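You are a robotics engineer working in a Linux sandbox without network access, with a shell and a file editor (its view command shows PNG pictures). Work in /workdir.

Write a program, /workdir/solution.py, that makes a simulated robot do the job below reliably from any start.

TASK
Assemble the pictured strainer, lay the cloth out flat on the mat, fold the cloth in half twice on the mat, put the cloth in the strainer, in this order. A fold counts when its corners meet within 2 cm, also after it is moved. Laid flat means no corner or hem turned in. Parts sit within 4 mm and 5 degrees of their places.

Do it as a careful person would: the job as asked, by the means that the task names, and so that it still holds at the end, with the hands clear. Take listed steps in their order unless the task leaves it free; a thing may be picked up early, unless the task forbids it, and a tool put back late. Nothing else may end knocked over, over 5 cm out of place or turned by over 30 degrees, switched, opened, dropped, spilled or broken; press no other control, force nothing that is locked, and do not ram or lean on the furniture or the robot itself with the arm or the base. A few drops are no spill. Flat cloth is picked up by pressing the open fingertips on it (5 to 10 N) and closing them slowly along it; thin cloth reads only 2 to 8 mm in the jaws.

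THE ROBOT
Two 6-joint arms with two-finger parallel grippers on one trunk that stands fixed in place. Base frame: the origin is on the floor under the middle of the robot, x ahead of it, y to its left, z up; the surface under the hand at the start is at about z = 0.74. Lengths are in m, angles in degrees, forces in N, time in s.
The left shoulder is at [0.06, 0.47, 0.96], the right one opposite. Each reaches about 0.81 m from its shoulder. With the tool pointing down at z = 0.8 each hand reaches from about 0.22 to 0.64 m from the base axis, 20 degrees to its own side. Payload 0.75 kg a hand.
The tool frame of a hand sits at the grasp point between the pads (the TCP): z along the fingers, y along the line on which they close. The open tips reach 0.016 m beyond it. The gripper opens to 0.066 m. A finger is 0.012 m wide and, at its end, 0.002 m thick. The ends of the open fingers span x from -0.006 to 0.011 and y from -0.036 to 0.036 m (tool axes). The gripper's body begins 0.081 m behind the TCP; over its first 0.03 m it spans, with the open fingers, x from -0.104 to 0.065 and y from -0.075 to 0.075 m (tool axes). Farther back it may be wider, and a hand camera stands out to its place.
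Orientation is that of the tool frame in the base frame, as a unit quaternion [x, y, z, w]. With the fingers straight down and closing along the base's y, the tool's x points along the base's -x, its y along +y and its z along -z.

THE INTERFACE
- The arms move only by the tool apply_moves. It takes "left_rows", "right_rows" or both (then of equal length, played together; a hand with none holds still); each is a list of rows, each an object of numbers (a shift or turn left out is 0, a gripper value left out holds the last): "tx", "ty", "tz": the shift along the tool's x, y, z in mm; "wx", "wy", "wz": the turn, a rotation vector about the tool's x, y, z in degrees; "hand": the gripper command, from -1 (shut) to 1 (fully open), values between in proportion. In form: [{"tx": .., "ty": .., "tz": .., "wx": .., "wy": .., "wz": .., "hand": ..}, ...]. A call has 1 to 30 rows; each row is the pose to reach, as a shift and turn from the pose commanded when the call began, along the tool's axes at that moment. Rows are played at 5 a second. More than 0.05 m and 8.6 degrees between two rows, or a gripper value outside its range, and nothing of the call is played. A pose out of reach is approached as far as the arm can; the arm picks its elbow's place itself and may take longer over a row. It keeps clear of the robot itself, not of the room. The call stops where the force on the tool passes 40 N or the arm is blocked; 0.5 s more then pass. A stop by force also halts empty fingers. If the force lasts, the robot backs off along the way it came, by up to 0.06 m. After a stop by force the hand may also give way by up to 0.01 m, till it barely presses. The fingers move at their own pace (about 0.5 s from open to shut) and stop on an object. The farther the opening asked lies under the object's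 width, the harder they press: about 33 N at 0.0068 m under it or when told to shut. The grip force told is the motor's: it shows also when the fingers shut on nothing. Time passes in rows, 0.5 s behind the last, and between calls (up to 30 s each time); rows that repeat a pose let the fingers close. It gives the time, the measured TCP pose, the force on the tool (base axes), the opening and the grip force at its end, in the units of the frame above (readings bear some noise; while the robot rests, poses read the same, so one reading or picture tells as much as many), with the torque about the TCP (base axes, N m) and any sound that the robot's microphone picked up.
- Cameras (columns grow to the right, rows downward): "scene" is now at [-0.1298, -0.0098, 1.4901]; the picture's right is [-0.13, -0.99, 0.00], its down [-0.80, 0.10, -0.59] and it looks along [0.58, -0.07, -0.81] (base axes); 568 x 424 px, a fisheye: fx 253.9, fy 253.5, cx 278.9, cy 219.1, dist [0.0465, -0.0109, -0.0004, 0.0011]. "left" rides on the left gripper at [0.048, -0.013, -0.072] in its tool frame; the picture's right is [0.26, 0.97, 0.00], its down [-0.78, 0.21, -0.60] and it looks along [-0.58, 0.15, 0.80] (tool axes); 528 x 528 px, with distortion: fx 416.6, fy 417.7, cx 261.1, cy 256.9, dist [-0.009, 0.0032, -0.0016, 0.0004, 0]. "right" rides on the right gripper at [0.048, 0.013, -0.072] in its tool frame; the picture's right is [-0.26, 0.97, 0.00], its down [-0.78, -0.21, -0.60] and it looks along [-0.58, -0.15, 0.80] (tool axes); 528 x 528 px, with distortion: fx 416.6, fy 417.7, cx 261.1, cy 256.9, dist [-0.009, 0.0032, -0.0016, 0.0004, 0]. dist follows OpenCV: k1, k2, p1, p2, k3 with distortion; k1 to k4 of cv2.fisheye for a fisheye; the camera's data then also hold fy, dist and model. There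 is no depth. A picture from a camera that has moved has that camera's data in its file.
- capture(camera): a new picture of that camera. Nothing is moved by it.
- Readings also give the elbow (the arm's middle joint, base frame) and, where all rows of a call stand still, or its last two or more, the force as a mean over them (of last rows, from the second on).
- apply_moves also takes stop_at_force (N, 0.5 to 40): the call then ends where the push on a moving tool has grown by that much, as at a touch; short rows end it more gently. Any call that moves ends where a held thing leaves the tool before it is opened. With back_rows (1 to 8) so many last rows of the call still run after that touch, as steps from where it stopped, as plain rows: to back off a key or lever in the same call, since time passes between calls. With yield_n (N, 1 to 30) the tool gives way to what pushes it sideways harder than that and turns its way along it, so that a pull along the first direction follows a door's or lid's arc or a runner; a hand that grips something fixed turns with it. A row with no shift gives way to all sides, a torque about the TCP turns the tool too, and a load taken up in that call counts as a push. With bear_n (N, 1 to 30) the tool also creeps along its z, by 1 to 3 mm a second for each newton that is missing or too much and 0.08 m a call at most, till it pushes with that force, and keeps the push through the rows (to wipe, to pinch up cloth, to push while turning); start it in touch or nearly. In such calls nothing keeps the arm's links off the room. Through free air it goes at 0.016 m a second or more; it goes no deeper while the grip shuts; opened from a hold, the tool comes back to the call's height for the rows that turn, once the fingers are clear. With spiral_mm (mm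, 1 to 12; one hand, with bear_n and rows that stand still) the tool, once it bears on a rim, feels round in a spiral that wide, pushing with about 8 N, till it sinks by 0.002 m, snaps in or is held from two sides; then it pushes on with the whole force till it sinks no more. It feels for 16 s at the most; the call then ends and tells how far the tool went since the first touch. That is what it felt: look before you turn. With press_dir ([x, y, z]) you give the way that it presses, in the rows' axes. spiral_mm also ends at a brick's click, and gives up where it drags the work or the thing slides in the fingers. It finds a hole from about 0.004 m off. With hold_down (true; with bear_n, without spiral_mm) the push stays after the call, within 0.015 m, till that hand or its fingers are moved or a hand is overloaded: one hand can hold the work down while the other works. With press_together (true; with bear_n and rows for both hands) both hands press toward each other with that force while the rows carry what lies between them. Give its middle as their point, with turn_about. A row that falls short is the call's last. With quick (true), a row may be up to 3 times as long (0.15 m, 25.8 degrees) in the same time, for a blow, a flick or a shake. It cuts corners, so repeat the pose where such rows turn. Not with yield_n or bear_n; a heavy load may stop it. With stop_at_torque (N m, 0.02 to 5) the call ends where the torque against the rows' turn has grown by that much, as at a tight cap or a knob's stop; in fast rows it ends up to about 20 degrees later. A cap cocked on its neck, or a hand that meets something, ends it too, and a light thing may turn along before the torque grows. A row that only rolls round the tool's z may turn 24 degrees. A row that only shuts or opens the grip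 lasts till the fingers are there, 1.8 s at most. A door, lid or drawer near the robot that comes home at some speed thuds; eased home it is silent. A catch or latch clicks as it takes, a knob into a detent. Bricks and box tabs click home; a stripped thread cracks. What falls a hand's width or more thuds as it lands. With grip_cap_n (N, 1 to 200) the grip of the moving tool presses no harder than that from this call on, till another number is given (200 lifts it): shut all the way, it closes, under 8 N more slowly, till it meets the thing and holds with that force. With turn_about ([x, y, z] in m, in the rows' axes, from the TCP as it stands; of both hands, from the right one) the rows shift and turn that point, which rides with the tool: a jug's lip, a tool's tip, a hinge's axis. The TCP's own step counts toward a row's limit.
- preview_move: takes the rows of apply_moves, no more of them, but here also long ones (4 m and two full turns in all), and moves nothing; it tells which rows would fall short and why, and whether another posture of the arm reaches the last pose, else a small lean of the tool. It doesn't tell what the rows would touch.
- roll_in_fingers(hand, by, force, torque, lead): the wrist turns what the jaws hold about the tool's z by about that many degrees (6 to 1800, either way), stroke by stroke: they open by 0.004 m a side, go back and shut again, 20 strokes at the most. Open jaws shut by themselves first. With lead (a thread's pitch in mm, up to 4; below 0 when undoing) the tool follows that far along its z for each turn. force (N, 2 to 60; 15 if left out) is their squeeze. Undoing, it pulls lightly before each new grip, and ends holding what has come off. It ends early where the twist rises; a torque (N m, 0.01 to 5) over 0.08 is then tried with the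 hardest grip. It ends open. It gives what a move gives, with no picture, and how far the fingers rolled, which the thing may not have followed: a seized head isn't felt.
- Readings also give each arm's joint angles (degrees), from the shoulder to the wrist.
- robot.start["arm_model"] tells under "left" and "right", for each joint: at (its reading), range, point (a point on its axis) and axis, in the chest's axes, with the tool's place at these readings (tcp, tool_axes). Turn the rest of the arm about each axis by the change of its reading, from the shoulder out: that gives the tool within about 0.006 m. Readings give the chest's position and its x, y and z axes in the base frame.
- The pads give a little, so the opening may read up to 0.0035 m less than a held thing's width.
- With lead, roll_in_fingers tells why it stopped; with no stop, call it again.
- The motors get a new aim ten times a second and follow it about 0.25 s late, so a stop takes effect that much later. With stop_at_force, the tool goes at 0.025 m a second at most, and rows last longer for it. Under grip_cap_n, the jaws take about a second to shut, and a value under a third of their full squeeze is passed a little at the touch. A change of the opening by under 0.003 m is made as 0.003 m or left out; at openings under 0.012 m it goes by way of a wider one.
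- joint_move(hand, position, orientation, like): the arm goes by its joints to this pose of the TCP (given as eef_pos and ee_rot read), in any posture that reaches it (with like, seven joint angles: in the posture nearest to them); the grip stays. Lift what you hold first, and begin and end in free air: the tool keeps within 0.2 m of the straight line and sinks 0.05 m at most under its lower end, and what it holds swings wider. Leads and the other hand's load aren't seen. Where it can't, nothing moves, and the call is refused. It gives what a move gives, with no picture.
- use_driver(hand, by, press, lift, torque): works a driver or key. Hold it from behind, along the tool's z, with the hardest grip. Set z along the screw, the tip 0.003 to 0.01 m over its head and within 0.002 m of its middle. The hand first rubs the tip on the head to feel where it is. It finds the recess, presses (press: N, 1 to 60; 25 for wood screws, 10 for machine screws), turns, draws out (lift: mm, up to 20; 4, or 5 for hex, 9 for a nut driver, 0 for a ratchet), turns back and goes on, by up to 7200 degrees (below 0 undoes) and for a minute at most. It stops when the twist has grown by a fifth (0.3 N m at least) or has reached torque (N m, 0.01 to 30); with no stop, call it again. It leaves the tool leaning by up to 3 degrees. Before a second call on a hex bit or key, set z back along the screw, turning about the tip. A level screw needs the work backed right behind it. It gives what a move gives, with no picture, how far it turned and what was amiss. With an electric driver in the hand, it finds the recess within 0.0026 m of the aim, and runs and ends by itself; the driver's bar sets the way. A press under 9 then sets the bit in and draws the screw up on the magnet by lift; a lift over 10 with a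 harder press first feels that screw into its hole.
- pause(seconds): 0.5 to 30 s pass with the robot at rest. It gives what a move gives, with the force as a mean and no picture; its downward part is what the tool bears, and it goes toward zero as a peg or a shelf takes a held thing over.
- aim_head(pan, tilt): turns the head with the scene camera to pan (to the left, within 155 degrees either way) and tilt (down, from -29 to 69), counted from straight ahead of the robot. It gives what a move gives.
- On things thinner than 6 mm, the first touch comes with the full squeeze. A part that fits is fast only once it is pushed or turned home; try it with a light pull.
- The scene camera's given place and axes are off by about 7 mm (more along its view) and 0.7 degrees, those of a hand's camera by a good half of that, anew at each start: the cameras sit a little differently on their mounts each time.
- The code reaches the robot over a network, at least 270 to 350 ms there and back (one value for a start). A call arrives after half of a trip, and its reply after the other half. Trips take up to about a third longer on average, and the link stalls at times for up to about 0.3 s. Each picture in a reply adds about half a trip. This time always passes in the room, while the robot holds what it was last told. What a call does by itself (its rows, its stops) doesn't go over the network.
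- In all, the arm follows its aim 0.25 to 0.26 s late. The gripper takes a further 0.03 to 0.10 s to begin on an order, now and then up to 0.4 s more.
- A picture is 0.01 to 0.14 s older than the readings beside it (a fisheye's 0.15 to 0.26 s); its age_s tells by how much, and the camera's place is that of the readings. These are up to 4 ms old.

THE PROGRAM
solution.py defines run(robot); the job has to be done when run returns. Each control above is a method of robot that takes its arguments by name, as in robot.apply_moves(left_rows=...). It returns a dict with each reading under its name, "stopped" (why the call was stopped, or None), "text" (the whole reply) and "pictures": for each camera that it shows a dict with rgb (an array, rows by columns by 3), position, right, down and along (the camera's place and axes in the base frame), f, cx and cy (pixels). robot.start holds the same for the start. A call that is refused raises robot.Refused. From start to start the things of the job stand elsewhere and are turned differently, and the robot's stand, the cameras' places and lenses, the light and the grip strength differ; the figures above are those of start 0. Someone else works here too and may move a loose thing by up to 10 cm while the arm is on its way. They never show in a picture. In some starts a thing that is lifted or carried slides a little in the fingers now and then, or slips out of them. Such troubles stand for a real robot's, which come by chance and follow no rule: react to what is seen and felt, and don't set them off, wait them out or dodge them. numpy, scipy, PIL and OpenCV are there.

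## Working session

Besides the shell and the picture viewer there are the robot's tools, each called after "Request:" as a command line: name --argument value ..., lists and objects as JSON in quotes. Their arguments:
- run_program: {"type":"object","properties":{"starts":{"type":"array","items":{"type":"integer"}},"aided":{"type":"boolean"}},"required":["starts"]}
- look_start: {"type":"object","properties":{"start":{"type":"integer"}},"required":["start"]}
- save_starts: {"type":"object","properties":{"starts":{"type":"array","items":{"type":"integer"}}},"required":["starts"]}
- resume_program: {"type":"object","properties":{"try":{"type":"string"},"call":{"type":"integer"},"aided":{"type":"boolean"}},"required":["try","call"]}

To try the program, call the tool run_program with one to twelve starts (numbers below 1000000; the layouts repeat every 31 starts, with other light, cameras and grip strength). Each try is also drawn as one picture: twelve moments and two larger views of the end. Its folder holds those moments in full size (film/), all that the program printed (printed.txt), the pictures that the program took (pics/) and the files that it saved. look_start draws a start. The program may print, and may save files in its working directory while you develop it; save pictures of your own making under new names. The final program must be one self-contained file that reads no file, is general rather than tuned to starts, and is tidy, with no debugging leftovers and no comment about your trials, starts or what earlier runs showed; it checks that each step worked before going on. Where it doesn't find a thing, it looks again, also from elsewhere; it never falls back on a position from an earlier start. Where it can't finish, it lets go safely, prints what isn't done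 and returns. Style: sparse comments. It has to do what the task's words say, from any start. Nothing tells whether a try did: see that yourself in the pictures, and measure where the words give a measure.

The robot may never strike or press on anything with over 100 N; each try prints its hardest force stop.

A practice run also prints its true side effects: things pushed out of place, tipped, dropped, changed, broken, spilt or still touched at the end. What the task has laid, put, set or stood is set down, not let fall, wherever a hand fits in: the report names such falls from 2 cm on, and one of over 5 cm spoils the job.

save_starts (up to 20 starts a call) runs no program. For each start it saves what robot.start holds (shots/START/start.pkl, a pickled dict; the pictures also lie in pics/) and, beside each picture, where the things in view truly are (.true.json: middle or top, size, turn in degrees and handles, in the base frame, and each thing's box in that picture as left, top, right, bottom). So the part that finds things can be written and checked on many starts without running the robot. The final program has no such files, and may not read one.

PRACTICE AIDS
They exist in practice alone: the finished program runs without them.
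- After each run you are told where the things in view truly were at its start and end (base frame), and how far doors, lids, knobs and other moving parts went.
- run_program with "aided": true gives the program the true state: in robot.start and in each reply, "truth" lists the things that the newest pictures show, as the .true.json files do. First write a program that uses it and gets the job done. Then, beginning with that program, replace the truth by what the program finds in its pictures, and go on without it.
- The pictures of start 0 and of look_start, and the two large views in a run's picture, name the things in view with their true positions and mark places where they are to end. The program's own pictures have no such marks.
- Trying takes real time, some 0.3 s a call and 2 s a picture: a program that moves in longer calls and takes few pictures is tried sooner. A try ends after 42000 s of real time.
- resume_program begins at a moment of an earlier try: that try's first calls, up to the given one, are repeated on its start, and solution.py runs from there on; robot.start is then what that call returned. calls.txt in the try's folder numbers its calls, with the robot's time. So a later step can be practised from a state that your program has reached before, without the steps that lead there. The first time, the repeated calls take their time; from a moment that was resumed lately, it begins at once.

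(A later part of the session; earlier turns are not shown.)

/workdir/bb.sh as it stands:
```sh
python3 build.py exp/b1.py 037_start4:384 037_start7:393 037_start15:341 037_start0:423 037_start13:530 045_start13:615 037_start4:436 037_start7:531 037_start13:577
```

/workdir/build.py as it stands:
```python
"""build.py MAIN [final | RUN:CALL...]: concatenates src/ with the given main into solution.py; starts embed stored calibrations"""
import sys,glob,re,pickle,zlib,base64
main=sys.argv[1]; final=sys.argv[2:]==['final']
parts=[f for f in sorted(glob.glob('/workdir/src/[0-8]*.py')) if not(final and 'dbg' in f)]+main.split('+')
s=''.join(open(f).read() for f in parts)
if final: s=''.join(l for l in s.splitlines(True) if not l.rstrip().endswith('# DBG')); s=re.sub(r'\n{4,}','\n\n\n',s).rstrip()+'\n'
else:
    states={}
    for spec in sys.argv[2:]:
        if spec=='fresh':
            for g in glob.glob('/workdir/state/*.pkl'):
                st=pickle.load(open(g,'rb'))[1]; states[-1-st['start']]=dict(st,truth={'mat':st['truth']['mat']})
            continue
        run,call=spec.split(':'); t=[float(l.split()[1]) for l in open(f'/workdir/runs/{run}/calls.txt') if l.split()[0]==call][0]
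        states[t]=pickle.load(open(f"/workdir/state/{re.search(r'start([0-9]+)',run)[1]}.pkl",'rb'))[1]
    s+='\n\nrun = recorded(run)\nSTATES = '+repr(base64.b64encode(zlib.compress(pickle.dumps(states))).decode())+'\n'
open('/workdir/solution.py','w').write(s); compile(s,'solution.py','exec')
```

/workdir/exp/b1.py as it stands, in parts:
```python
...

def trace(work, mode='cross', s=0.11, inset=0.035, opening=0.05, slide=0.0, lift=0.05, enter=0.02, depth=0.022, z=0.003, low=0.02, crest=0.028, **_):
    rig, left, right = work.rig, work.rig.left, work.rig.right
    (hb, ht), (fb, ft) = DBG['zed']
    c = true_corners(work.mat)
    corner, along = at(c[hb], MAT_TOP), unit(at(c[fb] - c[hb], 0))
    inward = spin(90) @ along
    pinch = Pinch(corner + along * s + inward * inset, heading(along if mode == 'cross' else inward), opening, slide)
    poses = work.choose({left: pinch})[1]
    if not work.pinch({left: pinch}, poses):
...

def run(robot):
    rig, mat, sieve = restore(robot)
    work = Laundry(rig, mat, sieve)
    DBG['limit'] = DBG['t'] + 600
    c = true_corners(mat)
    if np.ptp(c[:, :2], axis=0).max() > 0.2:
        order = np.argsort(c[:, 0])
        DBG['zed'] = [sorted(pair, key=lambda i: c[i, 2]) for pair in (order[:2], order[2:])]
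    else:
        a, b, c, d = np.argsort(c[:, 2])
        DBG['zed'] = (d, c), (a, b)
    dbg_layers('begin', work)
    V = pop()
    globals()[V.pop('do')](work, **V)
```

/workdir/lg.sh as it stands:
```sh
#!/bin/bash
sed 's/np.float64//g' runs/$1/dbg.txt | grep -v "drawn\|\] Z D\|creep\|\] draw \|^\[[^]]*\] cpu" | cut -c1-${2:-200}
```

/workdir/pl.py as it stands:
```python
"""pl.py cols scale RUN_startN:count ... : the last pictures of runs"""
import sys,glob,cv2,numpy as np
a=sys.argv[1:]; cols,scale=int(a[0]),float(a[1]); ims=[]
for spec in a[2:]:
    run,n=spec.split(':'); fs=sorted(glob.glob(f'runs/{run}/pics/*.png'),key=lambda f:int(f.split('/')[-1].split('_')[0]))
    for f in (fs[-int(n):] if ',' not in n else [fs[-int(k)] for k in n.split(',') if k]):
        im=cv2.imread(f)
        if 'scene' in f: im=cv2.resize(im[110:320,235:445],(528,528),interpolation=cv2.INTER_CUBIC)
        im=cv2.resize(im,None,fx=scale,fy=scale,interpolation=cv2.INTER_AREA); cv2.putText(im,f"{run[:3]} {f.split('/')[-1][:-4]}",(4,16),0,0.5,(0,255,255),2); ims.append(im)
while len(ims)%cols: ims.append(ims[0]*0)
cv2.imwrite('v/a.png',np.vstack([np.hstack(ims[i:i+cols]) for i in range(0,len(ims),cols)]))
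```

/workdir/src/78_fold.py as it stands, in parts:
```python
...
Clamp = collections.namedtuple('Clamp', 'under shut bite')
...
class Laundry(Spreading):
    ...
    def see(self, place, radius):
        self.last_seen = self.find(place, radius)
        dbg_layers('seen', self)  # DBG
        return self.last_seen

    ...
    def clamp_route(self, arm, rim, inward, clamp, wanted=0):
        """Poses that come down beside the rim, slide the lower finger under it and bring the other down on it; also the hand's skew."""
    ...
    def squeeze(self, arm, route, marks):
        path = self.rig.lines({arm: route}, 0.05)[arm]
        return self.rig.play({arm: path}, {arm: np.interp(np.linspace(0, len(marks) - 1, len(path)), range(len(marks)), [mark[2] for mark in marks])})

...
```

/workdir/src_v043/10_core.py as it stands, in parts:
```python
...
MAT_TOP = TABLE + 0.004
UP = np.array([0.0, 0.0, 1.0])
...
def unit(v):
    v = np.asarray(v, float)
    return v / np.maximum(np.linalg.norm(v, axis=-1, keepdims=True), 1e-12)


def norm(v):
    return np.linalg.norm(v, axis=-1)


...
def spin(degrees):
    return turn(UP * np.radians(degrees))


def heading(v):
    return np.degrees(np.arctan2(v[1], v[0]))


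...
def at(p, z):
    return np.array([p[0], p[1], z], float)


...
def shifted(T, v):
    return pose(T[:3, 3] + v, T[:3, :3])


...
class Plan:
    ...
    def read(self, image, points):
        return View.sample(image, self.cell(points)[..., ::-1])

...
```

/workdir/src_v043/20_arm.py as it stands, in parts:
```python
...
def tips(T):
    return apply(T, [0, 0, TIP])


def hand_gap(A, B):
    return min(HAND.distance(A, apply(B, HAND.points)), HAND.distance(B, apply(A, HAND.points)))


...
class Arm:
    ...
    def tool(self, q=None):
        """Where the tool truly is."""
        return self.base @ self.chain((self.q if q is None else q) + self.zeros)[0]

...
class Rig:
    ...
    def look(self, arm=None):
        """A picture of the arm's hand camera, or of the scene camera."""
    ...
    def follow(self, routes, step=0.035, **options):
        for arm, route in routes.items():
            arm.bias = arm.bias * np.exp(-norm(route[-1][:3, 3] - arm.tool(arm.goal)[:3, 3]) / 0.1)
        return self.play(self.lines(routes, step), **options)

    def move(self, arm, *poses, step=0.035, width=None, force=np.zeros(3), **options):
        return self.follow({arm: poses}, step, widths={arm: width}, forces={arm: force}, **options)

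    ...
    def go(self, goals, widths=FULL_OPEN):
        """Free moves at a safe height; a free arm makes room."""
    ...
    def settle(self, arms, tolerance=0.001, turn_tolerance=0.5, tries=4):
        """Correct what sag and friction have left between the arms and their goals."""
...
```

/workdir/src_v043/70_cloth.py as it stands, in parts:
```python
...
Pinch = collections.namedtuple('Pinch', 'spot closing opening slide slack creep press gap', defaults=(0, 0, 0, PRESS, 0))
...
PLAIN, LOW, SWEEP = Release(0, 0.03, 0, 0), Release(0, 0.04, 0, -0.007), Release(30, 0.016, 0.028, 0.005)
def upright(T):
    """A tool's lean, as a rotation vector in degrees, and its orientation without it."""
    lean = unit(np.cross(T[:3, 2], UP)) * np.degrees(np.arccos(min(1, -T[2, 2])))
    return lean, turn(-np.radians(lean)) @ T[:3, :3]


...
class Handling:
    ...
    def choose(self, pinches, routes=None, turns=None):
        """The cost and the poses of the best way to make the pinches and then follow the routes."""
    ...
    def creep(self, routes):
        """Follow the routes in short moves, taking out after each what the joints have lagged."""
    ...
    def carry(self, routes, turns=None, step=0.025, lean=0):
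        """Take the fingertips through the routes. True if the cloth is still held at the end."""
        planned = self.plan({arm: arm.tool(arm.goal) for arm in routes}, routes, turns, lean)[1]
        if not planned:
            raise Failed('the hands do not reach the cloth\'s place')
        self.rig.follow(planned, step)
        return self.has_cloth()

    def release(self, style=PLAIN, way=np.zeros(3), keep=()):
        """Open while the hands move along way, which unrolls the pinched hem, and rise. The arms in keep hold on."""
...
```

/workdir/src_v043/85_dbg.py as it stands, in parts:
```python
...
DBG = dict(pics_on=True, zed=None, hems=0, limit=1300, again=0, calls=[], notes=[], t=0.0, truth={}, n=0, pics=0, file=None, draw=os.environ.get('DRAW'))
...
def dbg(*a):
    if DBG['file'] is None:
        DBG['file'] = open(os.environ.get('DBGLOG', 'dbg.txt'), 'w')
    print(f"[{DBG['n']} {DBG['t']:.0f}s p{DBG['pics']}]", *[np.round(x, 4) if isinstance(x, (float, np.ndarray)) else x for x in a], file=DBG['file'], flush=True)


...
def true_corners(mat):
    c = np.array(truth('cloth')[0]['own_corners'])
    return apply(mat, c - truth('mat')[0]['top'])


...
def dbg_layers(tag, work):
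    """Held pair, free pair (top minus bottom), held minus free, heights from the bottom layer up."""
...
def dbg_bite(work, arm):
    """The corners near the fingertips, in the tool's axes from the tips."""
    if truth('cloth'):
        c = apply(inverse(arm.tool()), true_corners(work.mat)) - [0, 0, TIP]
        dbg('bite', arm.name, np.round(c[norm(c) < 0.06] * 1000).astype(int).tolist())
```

Request:
resume_program --try "045_start13" --call 615 --aided true

```text
start 13: the program ran to its end; ended at 1175 s after 32 calls; force stops 0; side effects: none; picture: runs/050_start13/film.png
truly, at the start (base frame, m): bearer rail middle [0.658, -0.268, 0.757], turned -90.0 degrees; bearer rail middle [0.562, -0.332, 0.757], turned -94.0 degrees; bearer rail middle [0.731, -0.298, 0.757], turned -85.0 degrees; strainer middle [0.388, 0.343, 0.758], turned -87.0 degrees; cloth middle [0.601, 0.319, 0.76], its own corners [[0.666, 0.402, 0.741], [0.634, 0.314, 0.741], [0.578, 0.258, 0.741], [0.609, 0.376, 0.766]], 25% lying open; mat top [0.453, 0.05, 0.744], turned 90.0 degrees; strain sieve top [0.388, 0.343, 0.751], turned -87.0 degrees
truly, at the end (base frame, m): bearer rail middle [0.397, -0.274, 0.791], turned -90.0 degrees; bearer rail middle [0.322, -0.274, 0.791], turned -90.0 degrees; bearer rail middle [0.472, -0.274, 0.791], turned -90.0 degrees; strainer middle [0.396, -0.275, 0.809], turned -90.0 degrees; cloth middle [0.407, -0.268, 0.809], its own corners [[0.486, -0.321, 0.805], [0.483, -0.317, 0.814], [0.461, -0.34, 0.807], [0.453, -0.269, 0.803]], 26% lying open; mat top [0.453, 0.05, 0.744], turned 90.0 degrees; strain sieve top [0.396, -0.275, 0.802], turned -90.0 degrees; stoneware dish middle [0.398, -0.275, 0.765],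 turned -90.0 degrees
```

```bash
cd /workdir; for r in 048_start7 049_start15 050_start13; do ./lg.sh $r 170 | grep -E "Z |bite|gap|STEP|in sieve|folded|Error"; done; python3 pl.py 7 0.5 048_start7:7 049_start15:7 050_start13:7
```

```text
[1 721s p0] Z begin held [1, 0, 2] free [-11, 16, 20] h-f [-268, -30, -13] h [-23, -14] z [1, 21, -1, -3] most 274 [66.0, 66.0]
[10 736s p0] Z pinched held [14, -5, 4] free [-10, 17, 21] h-f [-222, -27, -9] h [5, -20] z [1, 22, 5, 1] most 234 [8.8, 66.0]
[12 740s p1] Z lifted held [13, -2, 3] free [-14, 14, 21] h-f [-225, -28, -10] h [-1, -23] z [1, 22, 3, 0] most 238 [8.6, 66.0]
[12 740s p1] gap [(0.06054795461841343), (0.051020663327462835), (0.03692663050653616), (0.017112134975471212)]
[23 755s p2] Z under held [10, -3, 2] free [-14, 14, 21] h-f [-217, -26, -10] h [7, -21] z [1, 22, 3, 1] most 229 [8.6, 55.8]
[25 756s p3] Z lowered held [9, -4, 0] free [-14, 14, 21] h-f [-218, -27, -11] h [6, -22] z [1, 22, 1, 1] most 229 [8.6, 55.6]
[29 761s p4] Z traced 20 held [24, -33, 17] free [-15, 14, 21] h-f [-240, -4, -6] h [-15, 1] z [1, 22, 14, -3] most 259 [8.6, 56.0]
[33 764s p5] Z traced 40 held [27, -25, 24] free [-15, 14, 21] h-f [-239, -10, -3] h [-15, -5] z [1, 22, 21, -3] most 260 [8.6, 56.0]
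[36 767s p6] Z traced 53 held [21, -10, 26] free [-15, 14, 21] h-f [-234, -19, -2] h [-10, -14] z [1, 22, 23, -3] most 252 [8.6, 56.0]
[38 770s p7] Z clamped held [29, -6, 38] free [-15, 14, 21] h-f [-227, -21, 4] h [-3, -16] z [1, 22, 35, -3] most 249 [8.6, 1.7]
[38 770s p7] bite right [[-7, -1, -34], [22, -28, -7]]
[42 775s p8] Z handed held [28, -2, 37] free [-14, 14, 21] h-f [-227, -23, 4] h [-2, -18] z [1, 22, 34, -3] most 248 [30.4, 1.7]
[43 778s p8] Z pulled held [28, -2, 36] free [-14, 14, 21] h-f [-227, -25, 3] h [-2, -20] z [1, 22, 33, -3] most 248 [30.4, 1.7]
[1 660s p0] Z begin held [-6, 8, 22] free [-7, 0, 14] h-f [-272, -33, 0] h [-20, -25] z [1, 15, 19, -3] most 280 [65.7, 65.7]
[9 675s p0] Z pinched held [-2, 12, 23] free [-9, 0, 14] h-f [-229, -19, 4] h [0, -23] z [1, 15, 24, 1] most 235 [8.7, 65.7]
[11 678s p1] Z lifted held [-4, 2, 15] free [-10, -1, 14] h-f [-227, -29, 0] h [2, -33] z [1, 15, 16, 1] most 236 [8.7, 65.7]
[11 678s p1] gap [(0.05901427793100399), (0.04704044463714991), (0.03288223586098237), (0.012874935483108703)]
[21 693s p2] Z under held [-6, -2, 12] free [-10, 0, 14] h-f [-215, -29, -1] h [15, -33] z [1, 15, 13, 1] most 225 [8.7, 55.5]
[23 694s p3] Z lowered held [-7, -1, 14] free [-10, 0, 14] h-f [-217, -26, 0] h [13, -30] z [1, 15, 15, 1] most 227 [8.7, 55.5]
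[27 699s p4] Z traced 17 held [10, -16, 15] free [-10, 0, 14] h-f [-233, -13, 0] h [-3, -17] z [1, 15, 15, 0] most 243 [8.7, 55.5]
[31 703s p5] Z traced 37 held [17, -18, 32] free [-10, 0, 14] h-f [-236, -1, 5] h [-6, -5] z [1, 15, 29, -3] most 249 [8.7, 55.9]
[33 705s p6] Z traced 43 held [19, -19, 32] free [-10, 0, 14] h-f [-235, -2, 5] h [-5, -6] z [1, 15, 29, -3] most 249 [8.7, 55.9]
[35 708s p7] Z clamped held [29, -24, 35] free [-10, 0, 14] h-f [-229, -10, 6] h [1, -14] z [1, 15, 32, -3] most 248 [8.7, 2.3]
[35 708s p7] bite right [[-2, 0, -28], [27, -15, 12]]
[39 714s p8] Z handed held [29, -23, 35] free [-10, 0, 14] h-f [-231, -10, 6] h [0, -14] z [1, 15, 32, -3] most 250 [29.6, 2.3]
[40 716s p8] Z pulled held [14, -4, 35] free [-10, -1, 14] h-f [-251, -24, 6] h [-20, -28] z [1, 15, 32, -3] most 264 [29.6, 2.3]
[1 1120s p0] Z begin held [7, -10, 0] free [0, 9, 6] h-f [-2, -3, 4] h [257, -41] z [1, 7, 8, 8] most 12 [66.1, 66.1]
[6 1125s p2] Z seen held [7, -10, 0] free [0, 9, 6] h-f [-2, -3, 4] h [257, -41] z [1, 7, 8, 8] most 12 [66.1, 66.1]
[14 1143s p2] Z pinched held [11, -5, -3] free [1, 9, 6] h-f [-5, -5, 4] h [237, -50] z [1, 7, 7, 10] most 13 [66.1, 5.3]
[18 1154s p3] Z hung held [-30, 12, -37] free [54, -1, 25] h-f [22, -27, 7] h [225, -348] z [59, 84, 60, 97] most 81 [66.1, 3.4]
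[21 1160s p5] Z laid held [32, 21, -9] free [26, -49, 14] h-f [1, -39, 0] h [190, -382] z [59, 73, 62, 71] most 74 [66.1, 3.4]
[32 1175s p10] Z seen held [25, 19, -2] free [30, -48, 11] h-f [6, -37, -2] h [196, -380] z [59, 70, 61, 63] most 71 [66.1, 65.8]
[32 1175s p10] folded? 2 0.2598 [135. 132. 142. 139.] 0.0095
[32 1175s p10] in sieve 0.0904 0.2598 True
```

View /workdir/v/a.png

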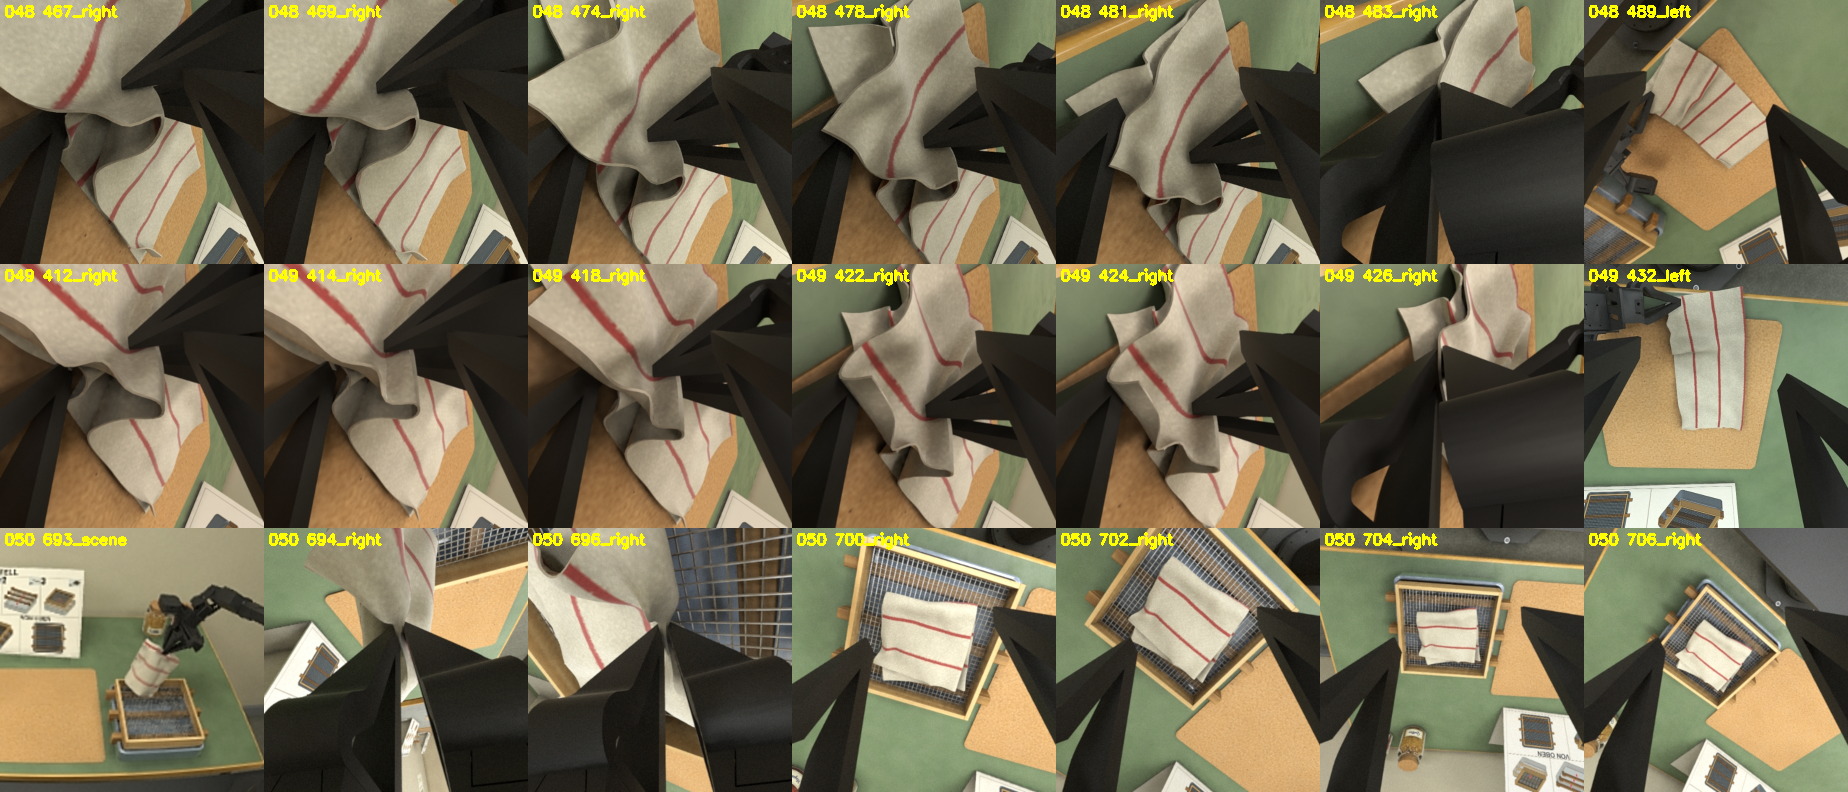

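```bash
cd /workdir && python3 - <<'EOF'
s=open('exp/b1.py').read()
a=s.index('def trace('); b=s.index('def run(')
s=s[:a]+'''def trace(work, mode='cross', s=0.11, inset=0.035, opening=0.044, slide=0.0, lift=0.05, enter=0.012, depth=0.016, z=0.003, low=0.02, crest=0.025, **_):
    rig, left, right = work.rig, work.rig.left, work.rig.right
    (hb, ht), (fb, ft) = DBG['zed']
    c = true_corners(work.mat)
    if mode == 'spine':
        quad = work.see(c.mean(0) + [-0.07, 0.07, 0], 0.12).quad()
        corner, along, hb = at(quad[2], MAT_TOP), unit(quad[1] - quad[2]), fb
        inward, s = spin(-90) @ along, norm(quad[1] - quad[2]) - s
        pinch = Pinch(corner + along * s + inward * inset, heading(-along), opening, slide)
    else:
        corner, along = at(c[hb], MAT_TOP), unit(at(c[fb] - c[hb], 0))
        inward = spin(90) @ along
        pinch = Pinch(corner + along * s + inward * inset, heading(along if mode == 'cross' else inward), opening, slide)
    poses = work.choose({left: pinch})[1]
    if not work.pinch({left: pinch}, poses):
        return False
    dbg_layers('pinched', work)
    lean = np.cross(-inward, UP) * 40
    work.carry({left: [pinch.spot + UP * h for h in np.linspace(0.008, lift, 5)]}, step=0.01, lean=lean)
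    dbg_layers('lifted', work); dbg('lean', upright(left.tool())[0])
    clamp = Clamp([(depth - 0.07, 0.004 + z + 0.042, 0.066), (depth - 0.01, 0.004 + z + 0.004, 0.066), (depth, 0.004 + z, 0.066)],
                  [(depth + 0.003 * k, 0.004 + z + 0.009 * k, 0.066 * (1 - k)) for k in (0.25, 0.5, 0.7, 0.85, 1)], 0.018)
    route, skew = work.clamp_route(right, corner + along * (s - enter), inward, clamp, 0)
    dbg('gap', [hand_gap(left.tool(), T) for T in route[:4]])
    rig.go({right: route[0]}, 0.066)
    rig.follow({right: route[1:2]}, 0.022)
    rig.settle([right], 0.0015, 0.7, 2)
    rig.look(right)
    rig.follow({right: route[2:3]}, 0.012)
    rig.settle([right], 0.0015, 0.7, 2)
    work.creep({right: route[3:4]})
    dbg_layers('under', work); rig.look(right)
    T, gone = route[3], 0
    for i in range(8):
        rest = (tips(T) - true_corners(work.mat)[hb]) @ along - crest
        if rest < 0.003 and i > 1:
            break
        step = np.clip(rest, 0.001, 0.02)
        T, gone = shifted(T, -along * step), gone + step
        work.creep({right: [T], left: [shifted(left.tool(left.goal), UP * (low - lift) / 2 * (i < 2))]})
        dbg_layers('traced %d' % (gone * 1000), work); i < 2 and rig.look(right)
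    rig.look(right)
    route = [shifted(S, -along * gone) for S in route]
    work.squeeze(right, route[4:], clamp.shut)
    dbg_layers('clamped', work); dbg_bite(work, right); rig.look(right)
    rig.holding.append(right)
    work.carry({left: [pinch.spot + UP * 0.01]}, step=0.01, lean=lean)
    work.release(PLAIN, keep=[right])
    dbg_layers('handed', work)
    rig.move(right, shifted(route[-1], -along * 0.03), step=0.006)
    dbg_layers('pulled', work)
    work.look(corner + along * (0.06 if mode == 'spine' else 0.13) + inward * 0.07, 0.17)
    rig.holding = []


'''+s[b:]
open('exp/b1.py','w').write(s)
EOF
sh bb.sh; cat > QUEUE <<'EOF'
do='trace', mode='spine', s=0.012, inset=0.03, enter=0.015
do='trace'
do='trace', mode='fence', inset=0.022, opening=0.034, slide=0.012, enter=0.03, depth=0.03, lift=0.06
EOF
```

```text
(no output)
```

Request:
resume_program --try "045_start13" --call 615 --aided true

```text
start 13: the program ran to its end; ended at 1191 s after 51 calls; force stops 1, the hardest at 40 N; side effects: strain cloth is still touched; picture: runs/051_start13/film.png
truly, at the start (base frame, m): bearer rail middle [0.658, -0.268, 0.757], turned -90.0 degrees; bearer rail middle [0.562, -0.332, 0.757], turned -94.0 degrees; bearer rail middle [0.731, -0.298, 0.757], turned -85.0 degrees; strainer middle [0.388, 0.343, 0.758], turned -87.0 degrees; cloth middle [0.601, 0.319, 0.76], its own corners [[0.666, 0.402, 0.741], [0.634, 0.314, 0.741], [0.578, 0.258, 0.741], [0.609, 0.376, 0.766]], 25% lying open; mat top [0.453, 0.05, 0.744], turned 90.0 degrees; strain sieve top [0.388, 0.343, 0.751], turned -87.0 degrees
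truly, at the end (base frame, m): bearer rail middle [0.397, -0.274, 0.791], turned -90.0 degrees; bearer rail middle [0.322, -0.274, 0.791], turned -90.0 degrees; bearer rail middle [0.472, -0.274, 0.791], turned -90.0 degrees; strainer middle [0.396, -0.275, 0.809], turned -90.0 degrees; cloth middle [0.498, 0.051, 0.751], its own corners [[0.572, -0.007, 0.77], [0.566, 0.004, 0.77], [0.552, -0.003, 0.778], [0.566, -0.006, 0.761]], 25% lying open; mat top [0.453, 0.05, 0.744], turned 90.0 degrees; strain sieve top [0.396, -0.275, 0.802], turned -90.0 degrees; leaflet middle [0.794, 0.128, 0.873], turned -95.0 degrees; stoneware dish middle [0.398, -0.275, 0.765], turned -90.0 degrees
```

Request:
resume_program --try "037_start7" --call 393 --aided true

```text
start 7: the program ran to its end; ended at 785 s after 44 calls; force stops 0; side effects: strain cloth is still touched; picture: runs/052_start7/film.png
truly, at the start (base frame, m): bearer rail middle [0.557, -0.435, 0.757], turned -92.0 degrees; bearer rail middle [0.603, -0.37, 0.757], turned -90.0 degrees; bearer rail middle [0.653, -0.29, 0.757], turned -98.0 degrees; strainer middle [0.385, 0.282, 0.758], turned -84.0 degrees; cloth middle [0.596, 0.262, 0.756], its own corners [[0.646, 0.353, 0.741], [0.627, 0.245, 0.741], [0.562, 0.154, 0.741], [0.618, 0.323, 0.742]], 25% lying open; mat top [0.453, -0.05, 0.744], turned 90.0 degrees; strain sieve top [0.385, 0.282, 0.751], turned -84.0 degrees; stoneware dish middle [0.398, -0.375, 0.765], turned -90.0 degrees
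truly, at the end (base frame, m): bearer rail middle [0.323, -0.374, 0.791], turned -90.0 degrees; bearer rail middle [0.398, -0.374, 0.791], turned -90.0 degrees; bearer rail middle [0.473, -0.376, 0.791], turned -90.0 degrees; strainer middle [0.397, -0.374, 0.809], turned -90.0 degrees; cloth middle [0.377, -0.006, 0.749], its own corners [[0.268, 0.007, 0.752], [0.499, -0.049, 0.766], [0.512, -0.068, 0.745], [0.272, -0.085, 0.783]], 48% lying open; mat top [0.453, -0.05, 0.744], turned 90.0 degrees; strain sieve top [0.397, -0.374, 0.802], turned -90.0 degrees; stoneware dish middle [0.398, -0.375, 0.765], turned -90.0 degrees
```

Request:
resume_program --try "037_start7" --call 393 --aided true

```text
start 7: the program crashed; ended at 784 s after 45 calls; force stops 0; side effects: none; picture: runs/053_start7/film.png
truly, at the start (base frame, m): bearer rail middle [0.557, -0.435, 0.757], turned -92.0 degrees; bearer rail middle [0.603, -0.37, 0.757], turned -90.0 degrees; bearer rail middle [0.653, -0.29, 0.757], turned -98.0 degrees; strainer middle [0.385, 0.282, 0.758], turned -84.0 degrees; cloth middle [0.596, 0.262, 0.756], its own corners [[0.646, 0.353, 0.741], [0.627, 0.245, 0.741], [0.562, 0.154, 0.741], [0.618, 0.323, 0.742]], 25% lying open; mat top [0.453, -0.05, 0.744], turned 90.0 degrees; strain sieve top [0.385, 0.282, 0.751], turned -84.0 degrees; stoneware dish middle [0.398, -0.375, 0.765], turned -90.0 degrees
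truly, at the end (base frame, m): bearer rail middle [0.323, -0.374, 0.791], turned -90.0 degrees; bearer rail middle [0.398, -0.374, 0.791], turned -90.0 degrees; bearer rail middle [0.473, -0.376, 0.791], turned -90.0 degrees; strainer middle [0.397, -0.374, 0.809], turned -90.0 degrees; cloth middle [0.393, 0.012, 0.75], its own corners [[0.381, -0.084, 0.745], [0.473, -0.034, 0.766], [0.521, -0.046, 0.745], [0.247, -0.06, 0.741]], 47% lying open; mat top [0.453, -0.05, 0.744], turned 90.0 degrees; strain sieve top [0.397, -0.374, 0.802], turned -90.0 degrees; stoneware dish middle [0.398, -0.375, 0.765], turned -90.0 degrees; leaflet middle [0.812, -0.041, 0.873], turned -94.0 degrees
Traceback (most recent call last):
  File "solution.py", line 2776, in run
    fn(Recorder(robot))
    ~~^^^^^^^^^^^^^^^^^
  File "solution.py", line 3045, in run
    globals()[V.pop('do')](work, **V)
    ~~~~~~~~~~~~~~~~~~~~~~^^^^^^^^^^^
  File "solution.py", line 3026, in trace
    rig.move(right, shifted(route[-1], -along * 0.03), step=0.006)
    ~~~~~~~~^^^^^^^^^^^^^^^^^^^^^^^^^^^^^^^^^^^^^^^^^^^^^^^^^^^^^^
  File "solution.py", line 648, in move
    return self.follow({arm: poses}, step, widths={arm: width}, forces={arm: force}, **options)
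           ~~~~~~~~~~~^^^^^^^^^^^^^^^^^^^^^^^^^^^^^^^^^^^^^^^^^^^^^^^^^^^^^^^^^^^^^^^^^^^^^^^^^
  File "solution.py", line 645, in follow
    return self.play(self.lines(routes, step), **options)
                     ~~~~~~~~~~^^^^^^^^^^^^^^
  File "solution.py", line 638, in lines
    raise Failed(f'the {arm.name} arm does not reach its way')
<run_path>.Failed: the right arm does not reach its way
```

```bash
cd /workdir; for r in 051_start13 052_start7 053_start7; do ./lg.sh $r 170 | grep -E "Z |bite|gap|STEP|in sieve|folded|Error"; done; python3 pl.py 7 0.53 051_start13:7 052_start7:7 053_start7:7
```

```text
[1 1120s p0] Z begin held [7, -10, 0] free [0, 9, 6] h-f [-2, -3, 4] h [257, -41] z [1, 7, 8, 8] most 12 [66.1, 66.1]
[6 1125s p2] Z seen held [7, -10, 0] free [0, 9, 6] h-f [-2, -3, 4] h [257, -41] z [1, 7, 8, 8] most 12 [66.1, 66.1]
[12 1136s p2] Z pinched held [20, -2, -2] free [1, 9, 7] h-f [-7, -7, 5] h [239, -52] z [1, 8, 8, 10] most 20 [4.5, 66.1]
[13 1139s p2] Z lifted held [23, -3, -12] free [2, 9, 11] h-f [-5, -4, 12] h [223, -74] z [1, 12, 12, 24] most 28 [3.6, 66.1]
[13 1139s p2] gap [(0.0902296612018445), (0.06785534478438525), (0.0046097470418723745), (0.0010681232221490186)]
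[23 1155s p3] Z under held [24, -6, -7] free [0, 8, 7] h-f [-9, -4, 6] h [214, -73] z [1, 8, 7, 14] most 25 [3.6, 66.1]
[27 1159s p4] Z traced 20 held [23, -6, -7] free [-1, 8, 7] h-f [-8, -4, 7] h [223, -68] z [1, 8, 8, 15] most 24 [3.6, 63.3]
[31 1164s p5] Z traced 40 held [24, -4, -8] free [-1, 9, 7] h-f [-7, -5, 8] h [240, -62] z [1, 8, 8, 16] most 25 [3.6, 64.4]
[36 1170s p6] Z traced 60 held [24, -3, -10] free [0, 9, 9] h-f [-6, -4, 10] h [255, -51] z [1, 10, 11, 21] most 26 [3.6, 60.2]
[39 1173s p6] Z traced 80 held [25, -1, -8] free [-1, 10, 12] h-f [-6, -3, 12] h [260, -44] z [6, 18, 20, 28] most 29 [3.6, 60.2]
[41 1175s p6] Z traced 90 held [25, -2, -9] free [-2, 10, 10] h-f [-6, -4, 11] h [260, -45] z [8, 18, 19, 28] most 28 [3.6, 60.2]
[43 1178s p7] Z clamped held [18, -5, -10] free [0, 10, 9] h-f [-4, -5, 8] h [260, -45] z [12, 21, 19, 29] most 21 [3.6, 4.5]
[43 1178s p7] bite right [[-29, -9, -22], [-24, 1, -14], [-11, 2, -25], [-24, -13, -16]]
[47 1184s p8] Z handed held [19, -5, -9] free [1, 10, 9] h-f [-4, -5, 7] h [262, -46] z [14, 23, 21, 30] most 21 [30.5, 4.2]
[48 1186s p8] Z pulled held [19, -4, -8] free [0, 10, 9] h-f [-3, -4, 8] h [284, -55] z [17, 26, 26, 34] most 21 [30.5, 4.2]
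[1 721s p0] Z begin held [1, 0, 2] free [-11, 16, 20] h-f [-268, -30, -13] h [-23, -14] z [1, 21, -1, -3] most 274 [66.0, 66.0]
[11 742s p0] Z pinched held [3, -1, 1] free [-8, 18, 20] h-f [-229, -31, -9] h [-1, -24] z [1, 21, 2, 1] most 235 [3.2, 66.0]
[12 745s p0] Z lifted held [-8, 1, 13] free [-1, 23, 17] h-f [-187, -42, 2] h [33, -48] z [1, 18, 18, 5] most 197 [3.1, 66.0]
[12 745s p0] gap [(0.09043277946504391), (0.07459688040778664), (0.01451099512766669), (0.007432377251439571)]
[21 758s p1] Z under held [-42, 57, 5] free [-7, 17, 17] h-f [-191, -2, 5] h [23, -14] z [1, 18, 17, 12] most 218 [3.0, 65.9]
[25 762s p2] Z traced 10 held [-38, 65, -3] free [-8, 18, 18] h-f [-198, -1, 2] h [16, -14] z [1, 19, 10, 13] most 224 [3.0, 65.6]
[29 766s p3] Z traced 19 held [-20, 96, -14] free [-10, 19, 19] h-f [-208, 20, 2] h [11, 8] z [1, 20, 5, 19] most 235 [3.0, 65.9]
[32 769s p4] Z traced 32 held [-11, 86, -16] free [-10, 20, 20] h-f [-220, 15, 6] h [-1, 4] z [1, 21, 9, 25] most 240 [3.0, 66.0]
[35 773s p4] Z traced 49 held [-15, 78, -21] free [-10, 19, 20] h-f [-216, 18, 9] h [1, 5] z [1, 21, 10, 31] most 238 [3.0, 66.0]
[37 775s p5] Z clamped held [-10, 88, -30] free [-10, 19, 20] h-f [-211, 28, 14] h [6, 15] z [1, 21, 10, 40] most 235 [3.0, 1.8]
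[37 775s p5] bite right [[24, 23, 41], [14, -3, -48]]
[41 781s p6] Z handed held [-10, 89, -29] free [-11, 18, 22] h-f [-217, 26, 12] h [6, 15] z [1, 23, 10, 39] most 241 [30.5, 1.8]
[42 783s p6] Z pulled held [-5, 92, -30] free [-13, 18, 21] h-f [-235, 20, 11] h [-7, 11] z [1, 22, 8, 38] most 255 [30.5, 1.8]
[1 721s p0] Z begin held [1, 0, 2] free [-11, 16, 20] h-f [-268, -30, -13] h [-23, -14] z [1, 21, -1, -3] most 274 [66.0, 66.0]
[9 736s p0] Z pinched held [2, -1, 2] free [-21, 15, 22] h-f [-260, -33, -14] h [-21, -20] z [1, 23, -1, -3] most 272 [8.6, 66.0]
[10 739s p0] Z lifted held [13, -5, 19] free [-46, -1, 19] h-f [-239, -27, -4] h [-13, -27] z [1, 20, 16, -3] most 269 [2.0, 66.0]
[10 739s p0] gap [(0.07061135832847558), (0.021371999334103397), (0.0), (0.0)]
[19 753s p1] Z under held [47, -5, 26] free [-47, 1, 20] h-f [-223, -25, -1] h [2, -24] z [1, 21, 23, -3] most 270 [1.9, 64.2]
[23 758s p2] Z traced 20 held [41, -3, 41] free [-47, 7, 22] h-f [-231, -6, 4] h [-26, -15] z [1, 23, 37, -4] most 275 [2.0, 64.1]
[27 762s p3] Z traced 40 held [39, -9, 38] free [-49, 6, 22] h-f [-234, -9, 2] h [-30, -20] z [1, 23, 33, -5] most 278 [2.0, 65.0]
[31 766s p4] Z traced 60 held [38, -12, 41] free [-49, 6, 21] h-f [-234, -12, 3] h [-31, -24] z [1, 22, 35, -6] most 277 [2.0, 65.4]
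[35 770s p4] Z traced 80 held [37, -12, 41] free [-48, 6, 21] h-f [-235, -12, 3] h [-32, -24] z [1, 22, 35, -6] most 277 [2.0, 65.5]
[39 776s p4] Z traced 83 held [40, -10, 40] free [-48, 6, 22] h-f [-233, -11, 2] h [-30, -23] z [1, 23, 34, -6] most 277 [2.0, 65.6]
[41 778s p5] Z clamped held [136, -26, 9] free [-48, 13, 21] h-f [-184, -26, -10] h [35, -24] z [1, 22, 6, -3] most 276 [2.0, 0.0]
[41 778s p5] bite right [[-1, -41, -27]]
[45 784s p6] Z handed held [134, -24, 4] free [-48, 12, 21] h-f [-183, -32, -13] h [36, -22] z [1, 22, 1, -3] most 274 [30.0, 0.0]
```

View /workdir/v/a.png

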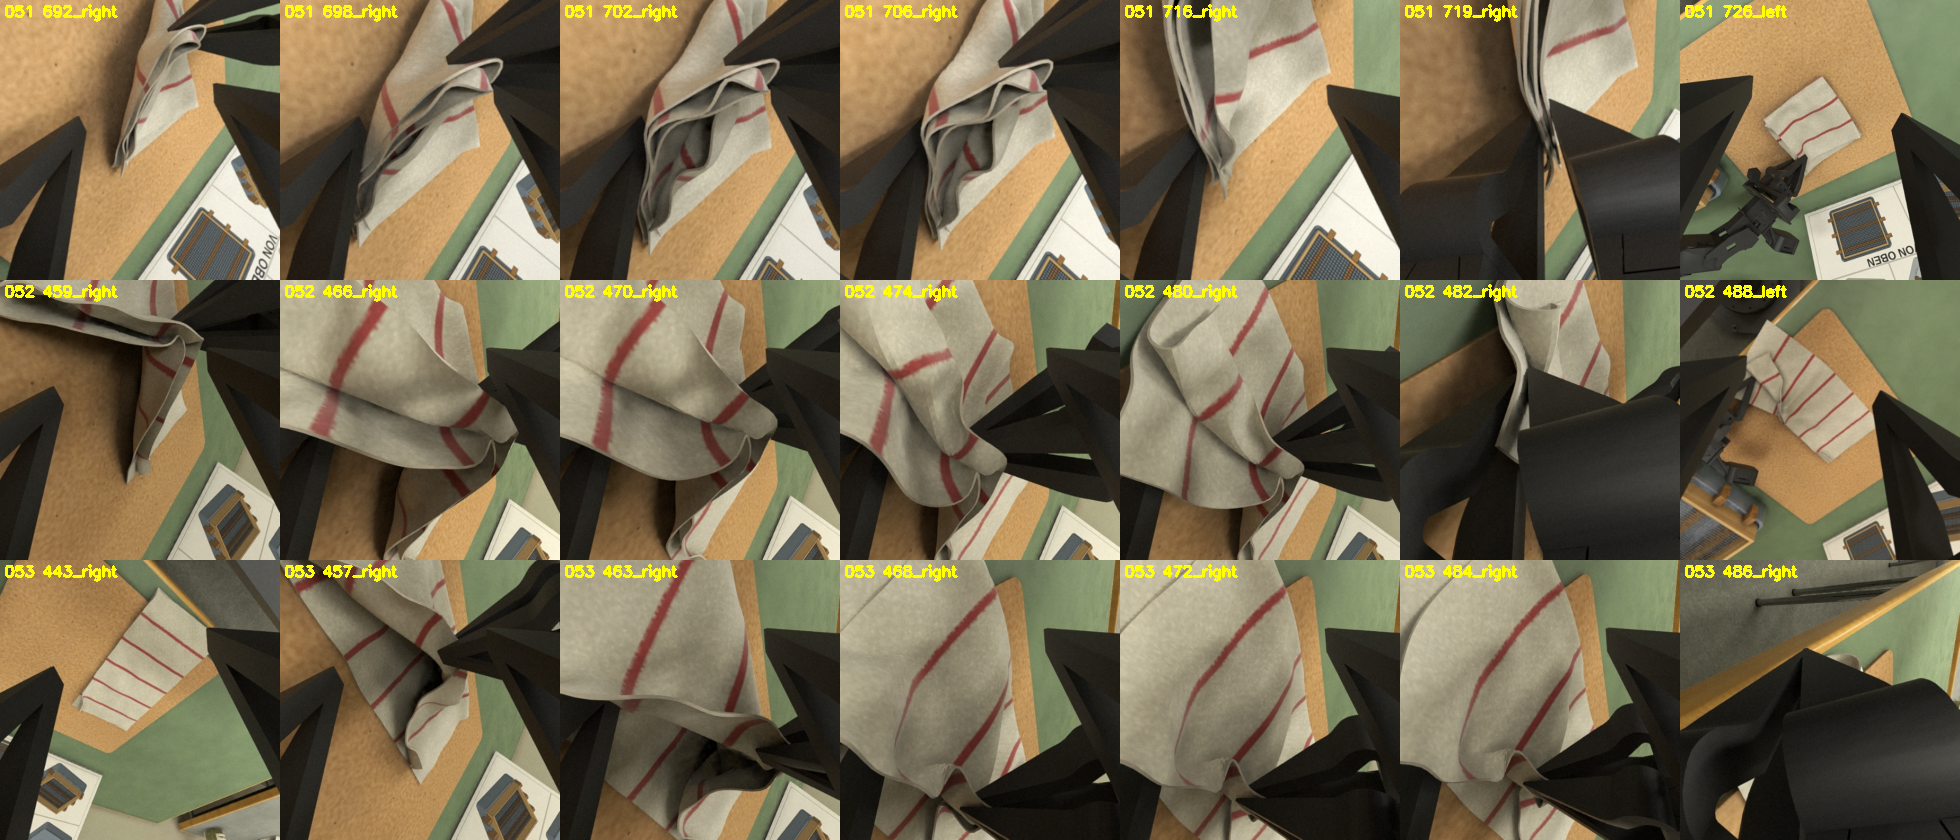

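```bash
cd /workdir && sed -n 1,60p dry8.py
```

```text
from dry3 import *
mys=[float(a) for a in sys.argv[1:] if a[-1].isdigit() and a[0] in '-0'] or (-0.05,0,0.05,0.1); names=[a for a in sys.argv[1:] if a[0].isalpha()]
for my in mys:
    w=setup(my); p=w.place; nxt=[None]; m.Sight=lambda *a,**k:nxt[0]
    def corner(k):
        def f():
            way=np.array([0,1.,0]); sd=np.cross(m.UP,way); tip=np.array([0.42,min(my,-.01)+k,0])
            kite=made([q[:2] for q in(tip,tip+(way+sd)*.08,tip+way*.3,tip+(way-sd)*.08)])
            tri=made([(p[0]+.05,p[1]+.17),(p[0]-.15,p[1]+0.0),(p[0]+.05,p[1]-.17)]); flat=made(rect(p,.135,.135,2)); seq=iter([kite,kite,tri,flat,flat])
            m.Sight=lambda *a,**k:next(seq)
            w.look(np.array([0.6,my+0.33,0.74])); return w.open_out(made([(0.68,my+0.38),(0.58,my+0.39),(0.55,my+0.3),(0.57,my+0.25),(0.6,my+0.23),(0.66,my+0.27)]).corners,False)
        return f
    def hem(poly,k=0):
        s=made(poly); w.look(s.middle); return w.lay_by_corners(s,[q for q in s.pairs() if not k or (q[1].place+q[2].place)[0]*k>2*k*s.middle[0]+.1][:3],m.HEM_GRIPS[0])
    def sq(k):
        def f():
            q=np.array(rect(p,.135,.135,2)); q[2:,1]+=0.02*(1-2*k); w.look(p); return w.square_up(made(q),k)
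        return f
    strip=p-m.AWAY*.03
    s0=made(rect(strip,.069,.137,1)); shift,swing=w.strip_errors(s0.quad()); c=strip+shift
    s1=lambda d=(0,0,0),a=0:made(rect(c+d,.137,.069,m.STRIP_HEADING+a))
    pk=lambda c,a:made(rect(c,.069,.069,a)); c2=c+m.toward(m.STRIP_HEADING)*.068
    c3=m.at([.39,w.strip_y],m.MAT_TOP)
    def st(d,a):
        w.look(c3,.12); s=pk(c3+d,a+3); w.loose=min(s.quad(),key=lambda p:p[1]); return w.lift_into_sieve(s,.003)
    def two(d=(0,0,0),a=0,least=.002):
        w.look(c,.17); after=s1(np.array(d)+[-.018,-.005,0],a-2.5); m.Sight=lambda *a,**k:after; return w.fold_again(s1(d,a),least)
    steps=dict(corner=corner(0),tri=lambda:hem([(0.30,my+0.2),(0.30,my-0.12),(0.385,my-0.173),(0.53,my+0.057)]),far=lambda:hem(rect(p,.135,.135),1),near=lambda:hem(rect(p,.135,.135),-1),
        sq0=sq(0),sq1=sq(1),
        **{f'onmat_{i}':(lambda d=d:(w.look(p),w.draw_on_mat(made(rect(p+d,.136,.136,4))))[1]) for i,d in enumerate([(-.04,0,0),(0,.04,0),(0,-.04,0),(.04,0,0)])},
        one=lambda:(w.look(p),w.fold_once(made(rect(p,.136,.136,2)),strip))[1],
        turn=lambda:(w.look(strip,.17),w.turn_strip(s0))[1],
        turn_2=lambda:(w.look(strip,.17),w.turn_strip(made(rect(strip+[.012,.01,0],.069,.137,-4))))[1],
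        turn_3=lambda:(w.look(strip,.17),w.turn_strip(made(rect(strip-[.012,.01,0],.069,.137,5))))[1],
        turn_b=lambda:(w.look(c,.17),w.turn_strip(s1((.012,0,0),6)))[1],
        two=two,
        two_l=lambda:two((.005,.011,0),3.5),
        two_r=lambda:two((-.005,-.011,0),-3.5),
        two_r2=lambda:two((-.005,-.011,0),3.5),
        two_back=lambda:two(least=.004),
        pat=lambda:(w.look(c2,.12),w.pat(pk(c2,10)))[1],
        slide=lambda:(w.look(c2,.12),w.slide(c2,c3,-3))[1],slide_b=lambda:(w.look(c3,.12),w.slide(c3+[.01,0,0],c3,8))[1],
        stow=lambda:st([0,0,0],0),stow_l=lambda:st([0,.019,0],11),stow_r=lambda:st([0,-.019,0],-11),stow_f=lambda:st([.019,0,0],11),stow_n=lambda:st([-.019,0,0],-11),
        look=lambda:w.look(w.sieve[:3,3],.12) and True)
    for name,f in steps.items():
        if names and name not in names and name.split('_')[0] not in names: continue
        m.Sight=lambda *a,**k:None; TAUT[0]=0.33; rows[0]=0; worst.clear(); t=time.time(); m.dbg('=====',my,name)
        try: r=f()
        except m.Failed as e: r='FAILED '+str(e); m.dbg(traceback.format_exc()); w.rig.holding=[]
        if w.rig.holding: w.put_down()
        print(my,name,r if isinstance(r,(bool,str)) else '-','rows',rows[0],'cpu %.1f'%(time.time()-t),{k:round(float(v),3) for k,v in worst.items()},flush=True)
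```

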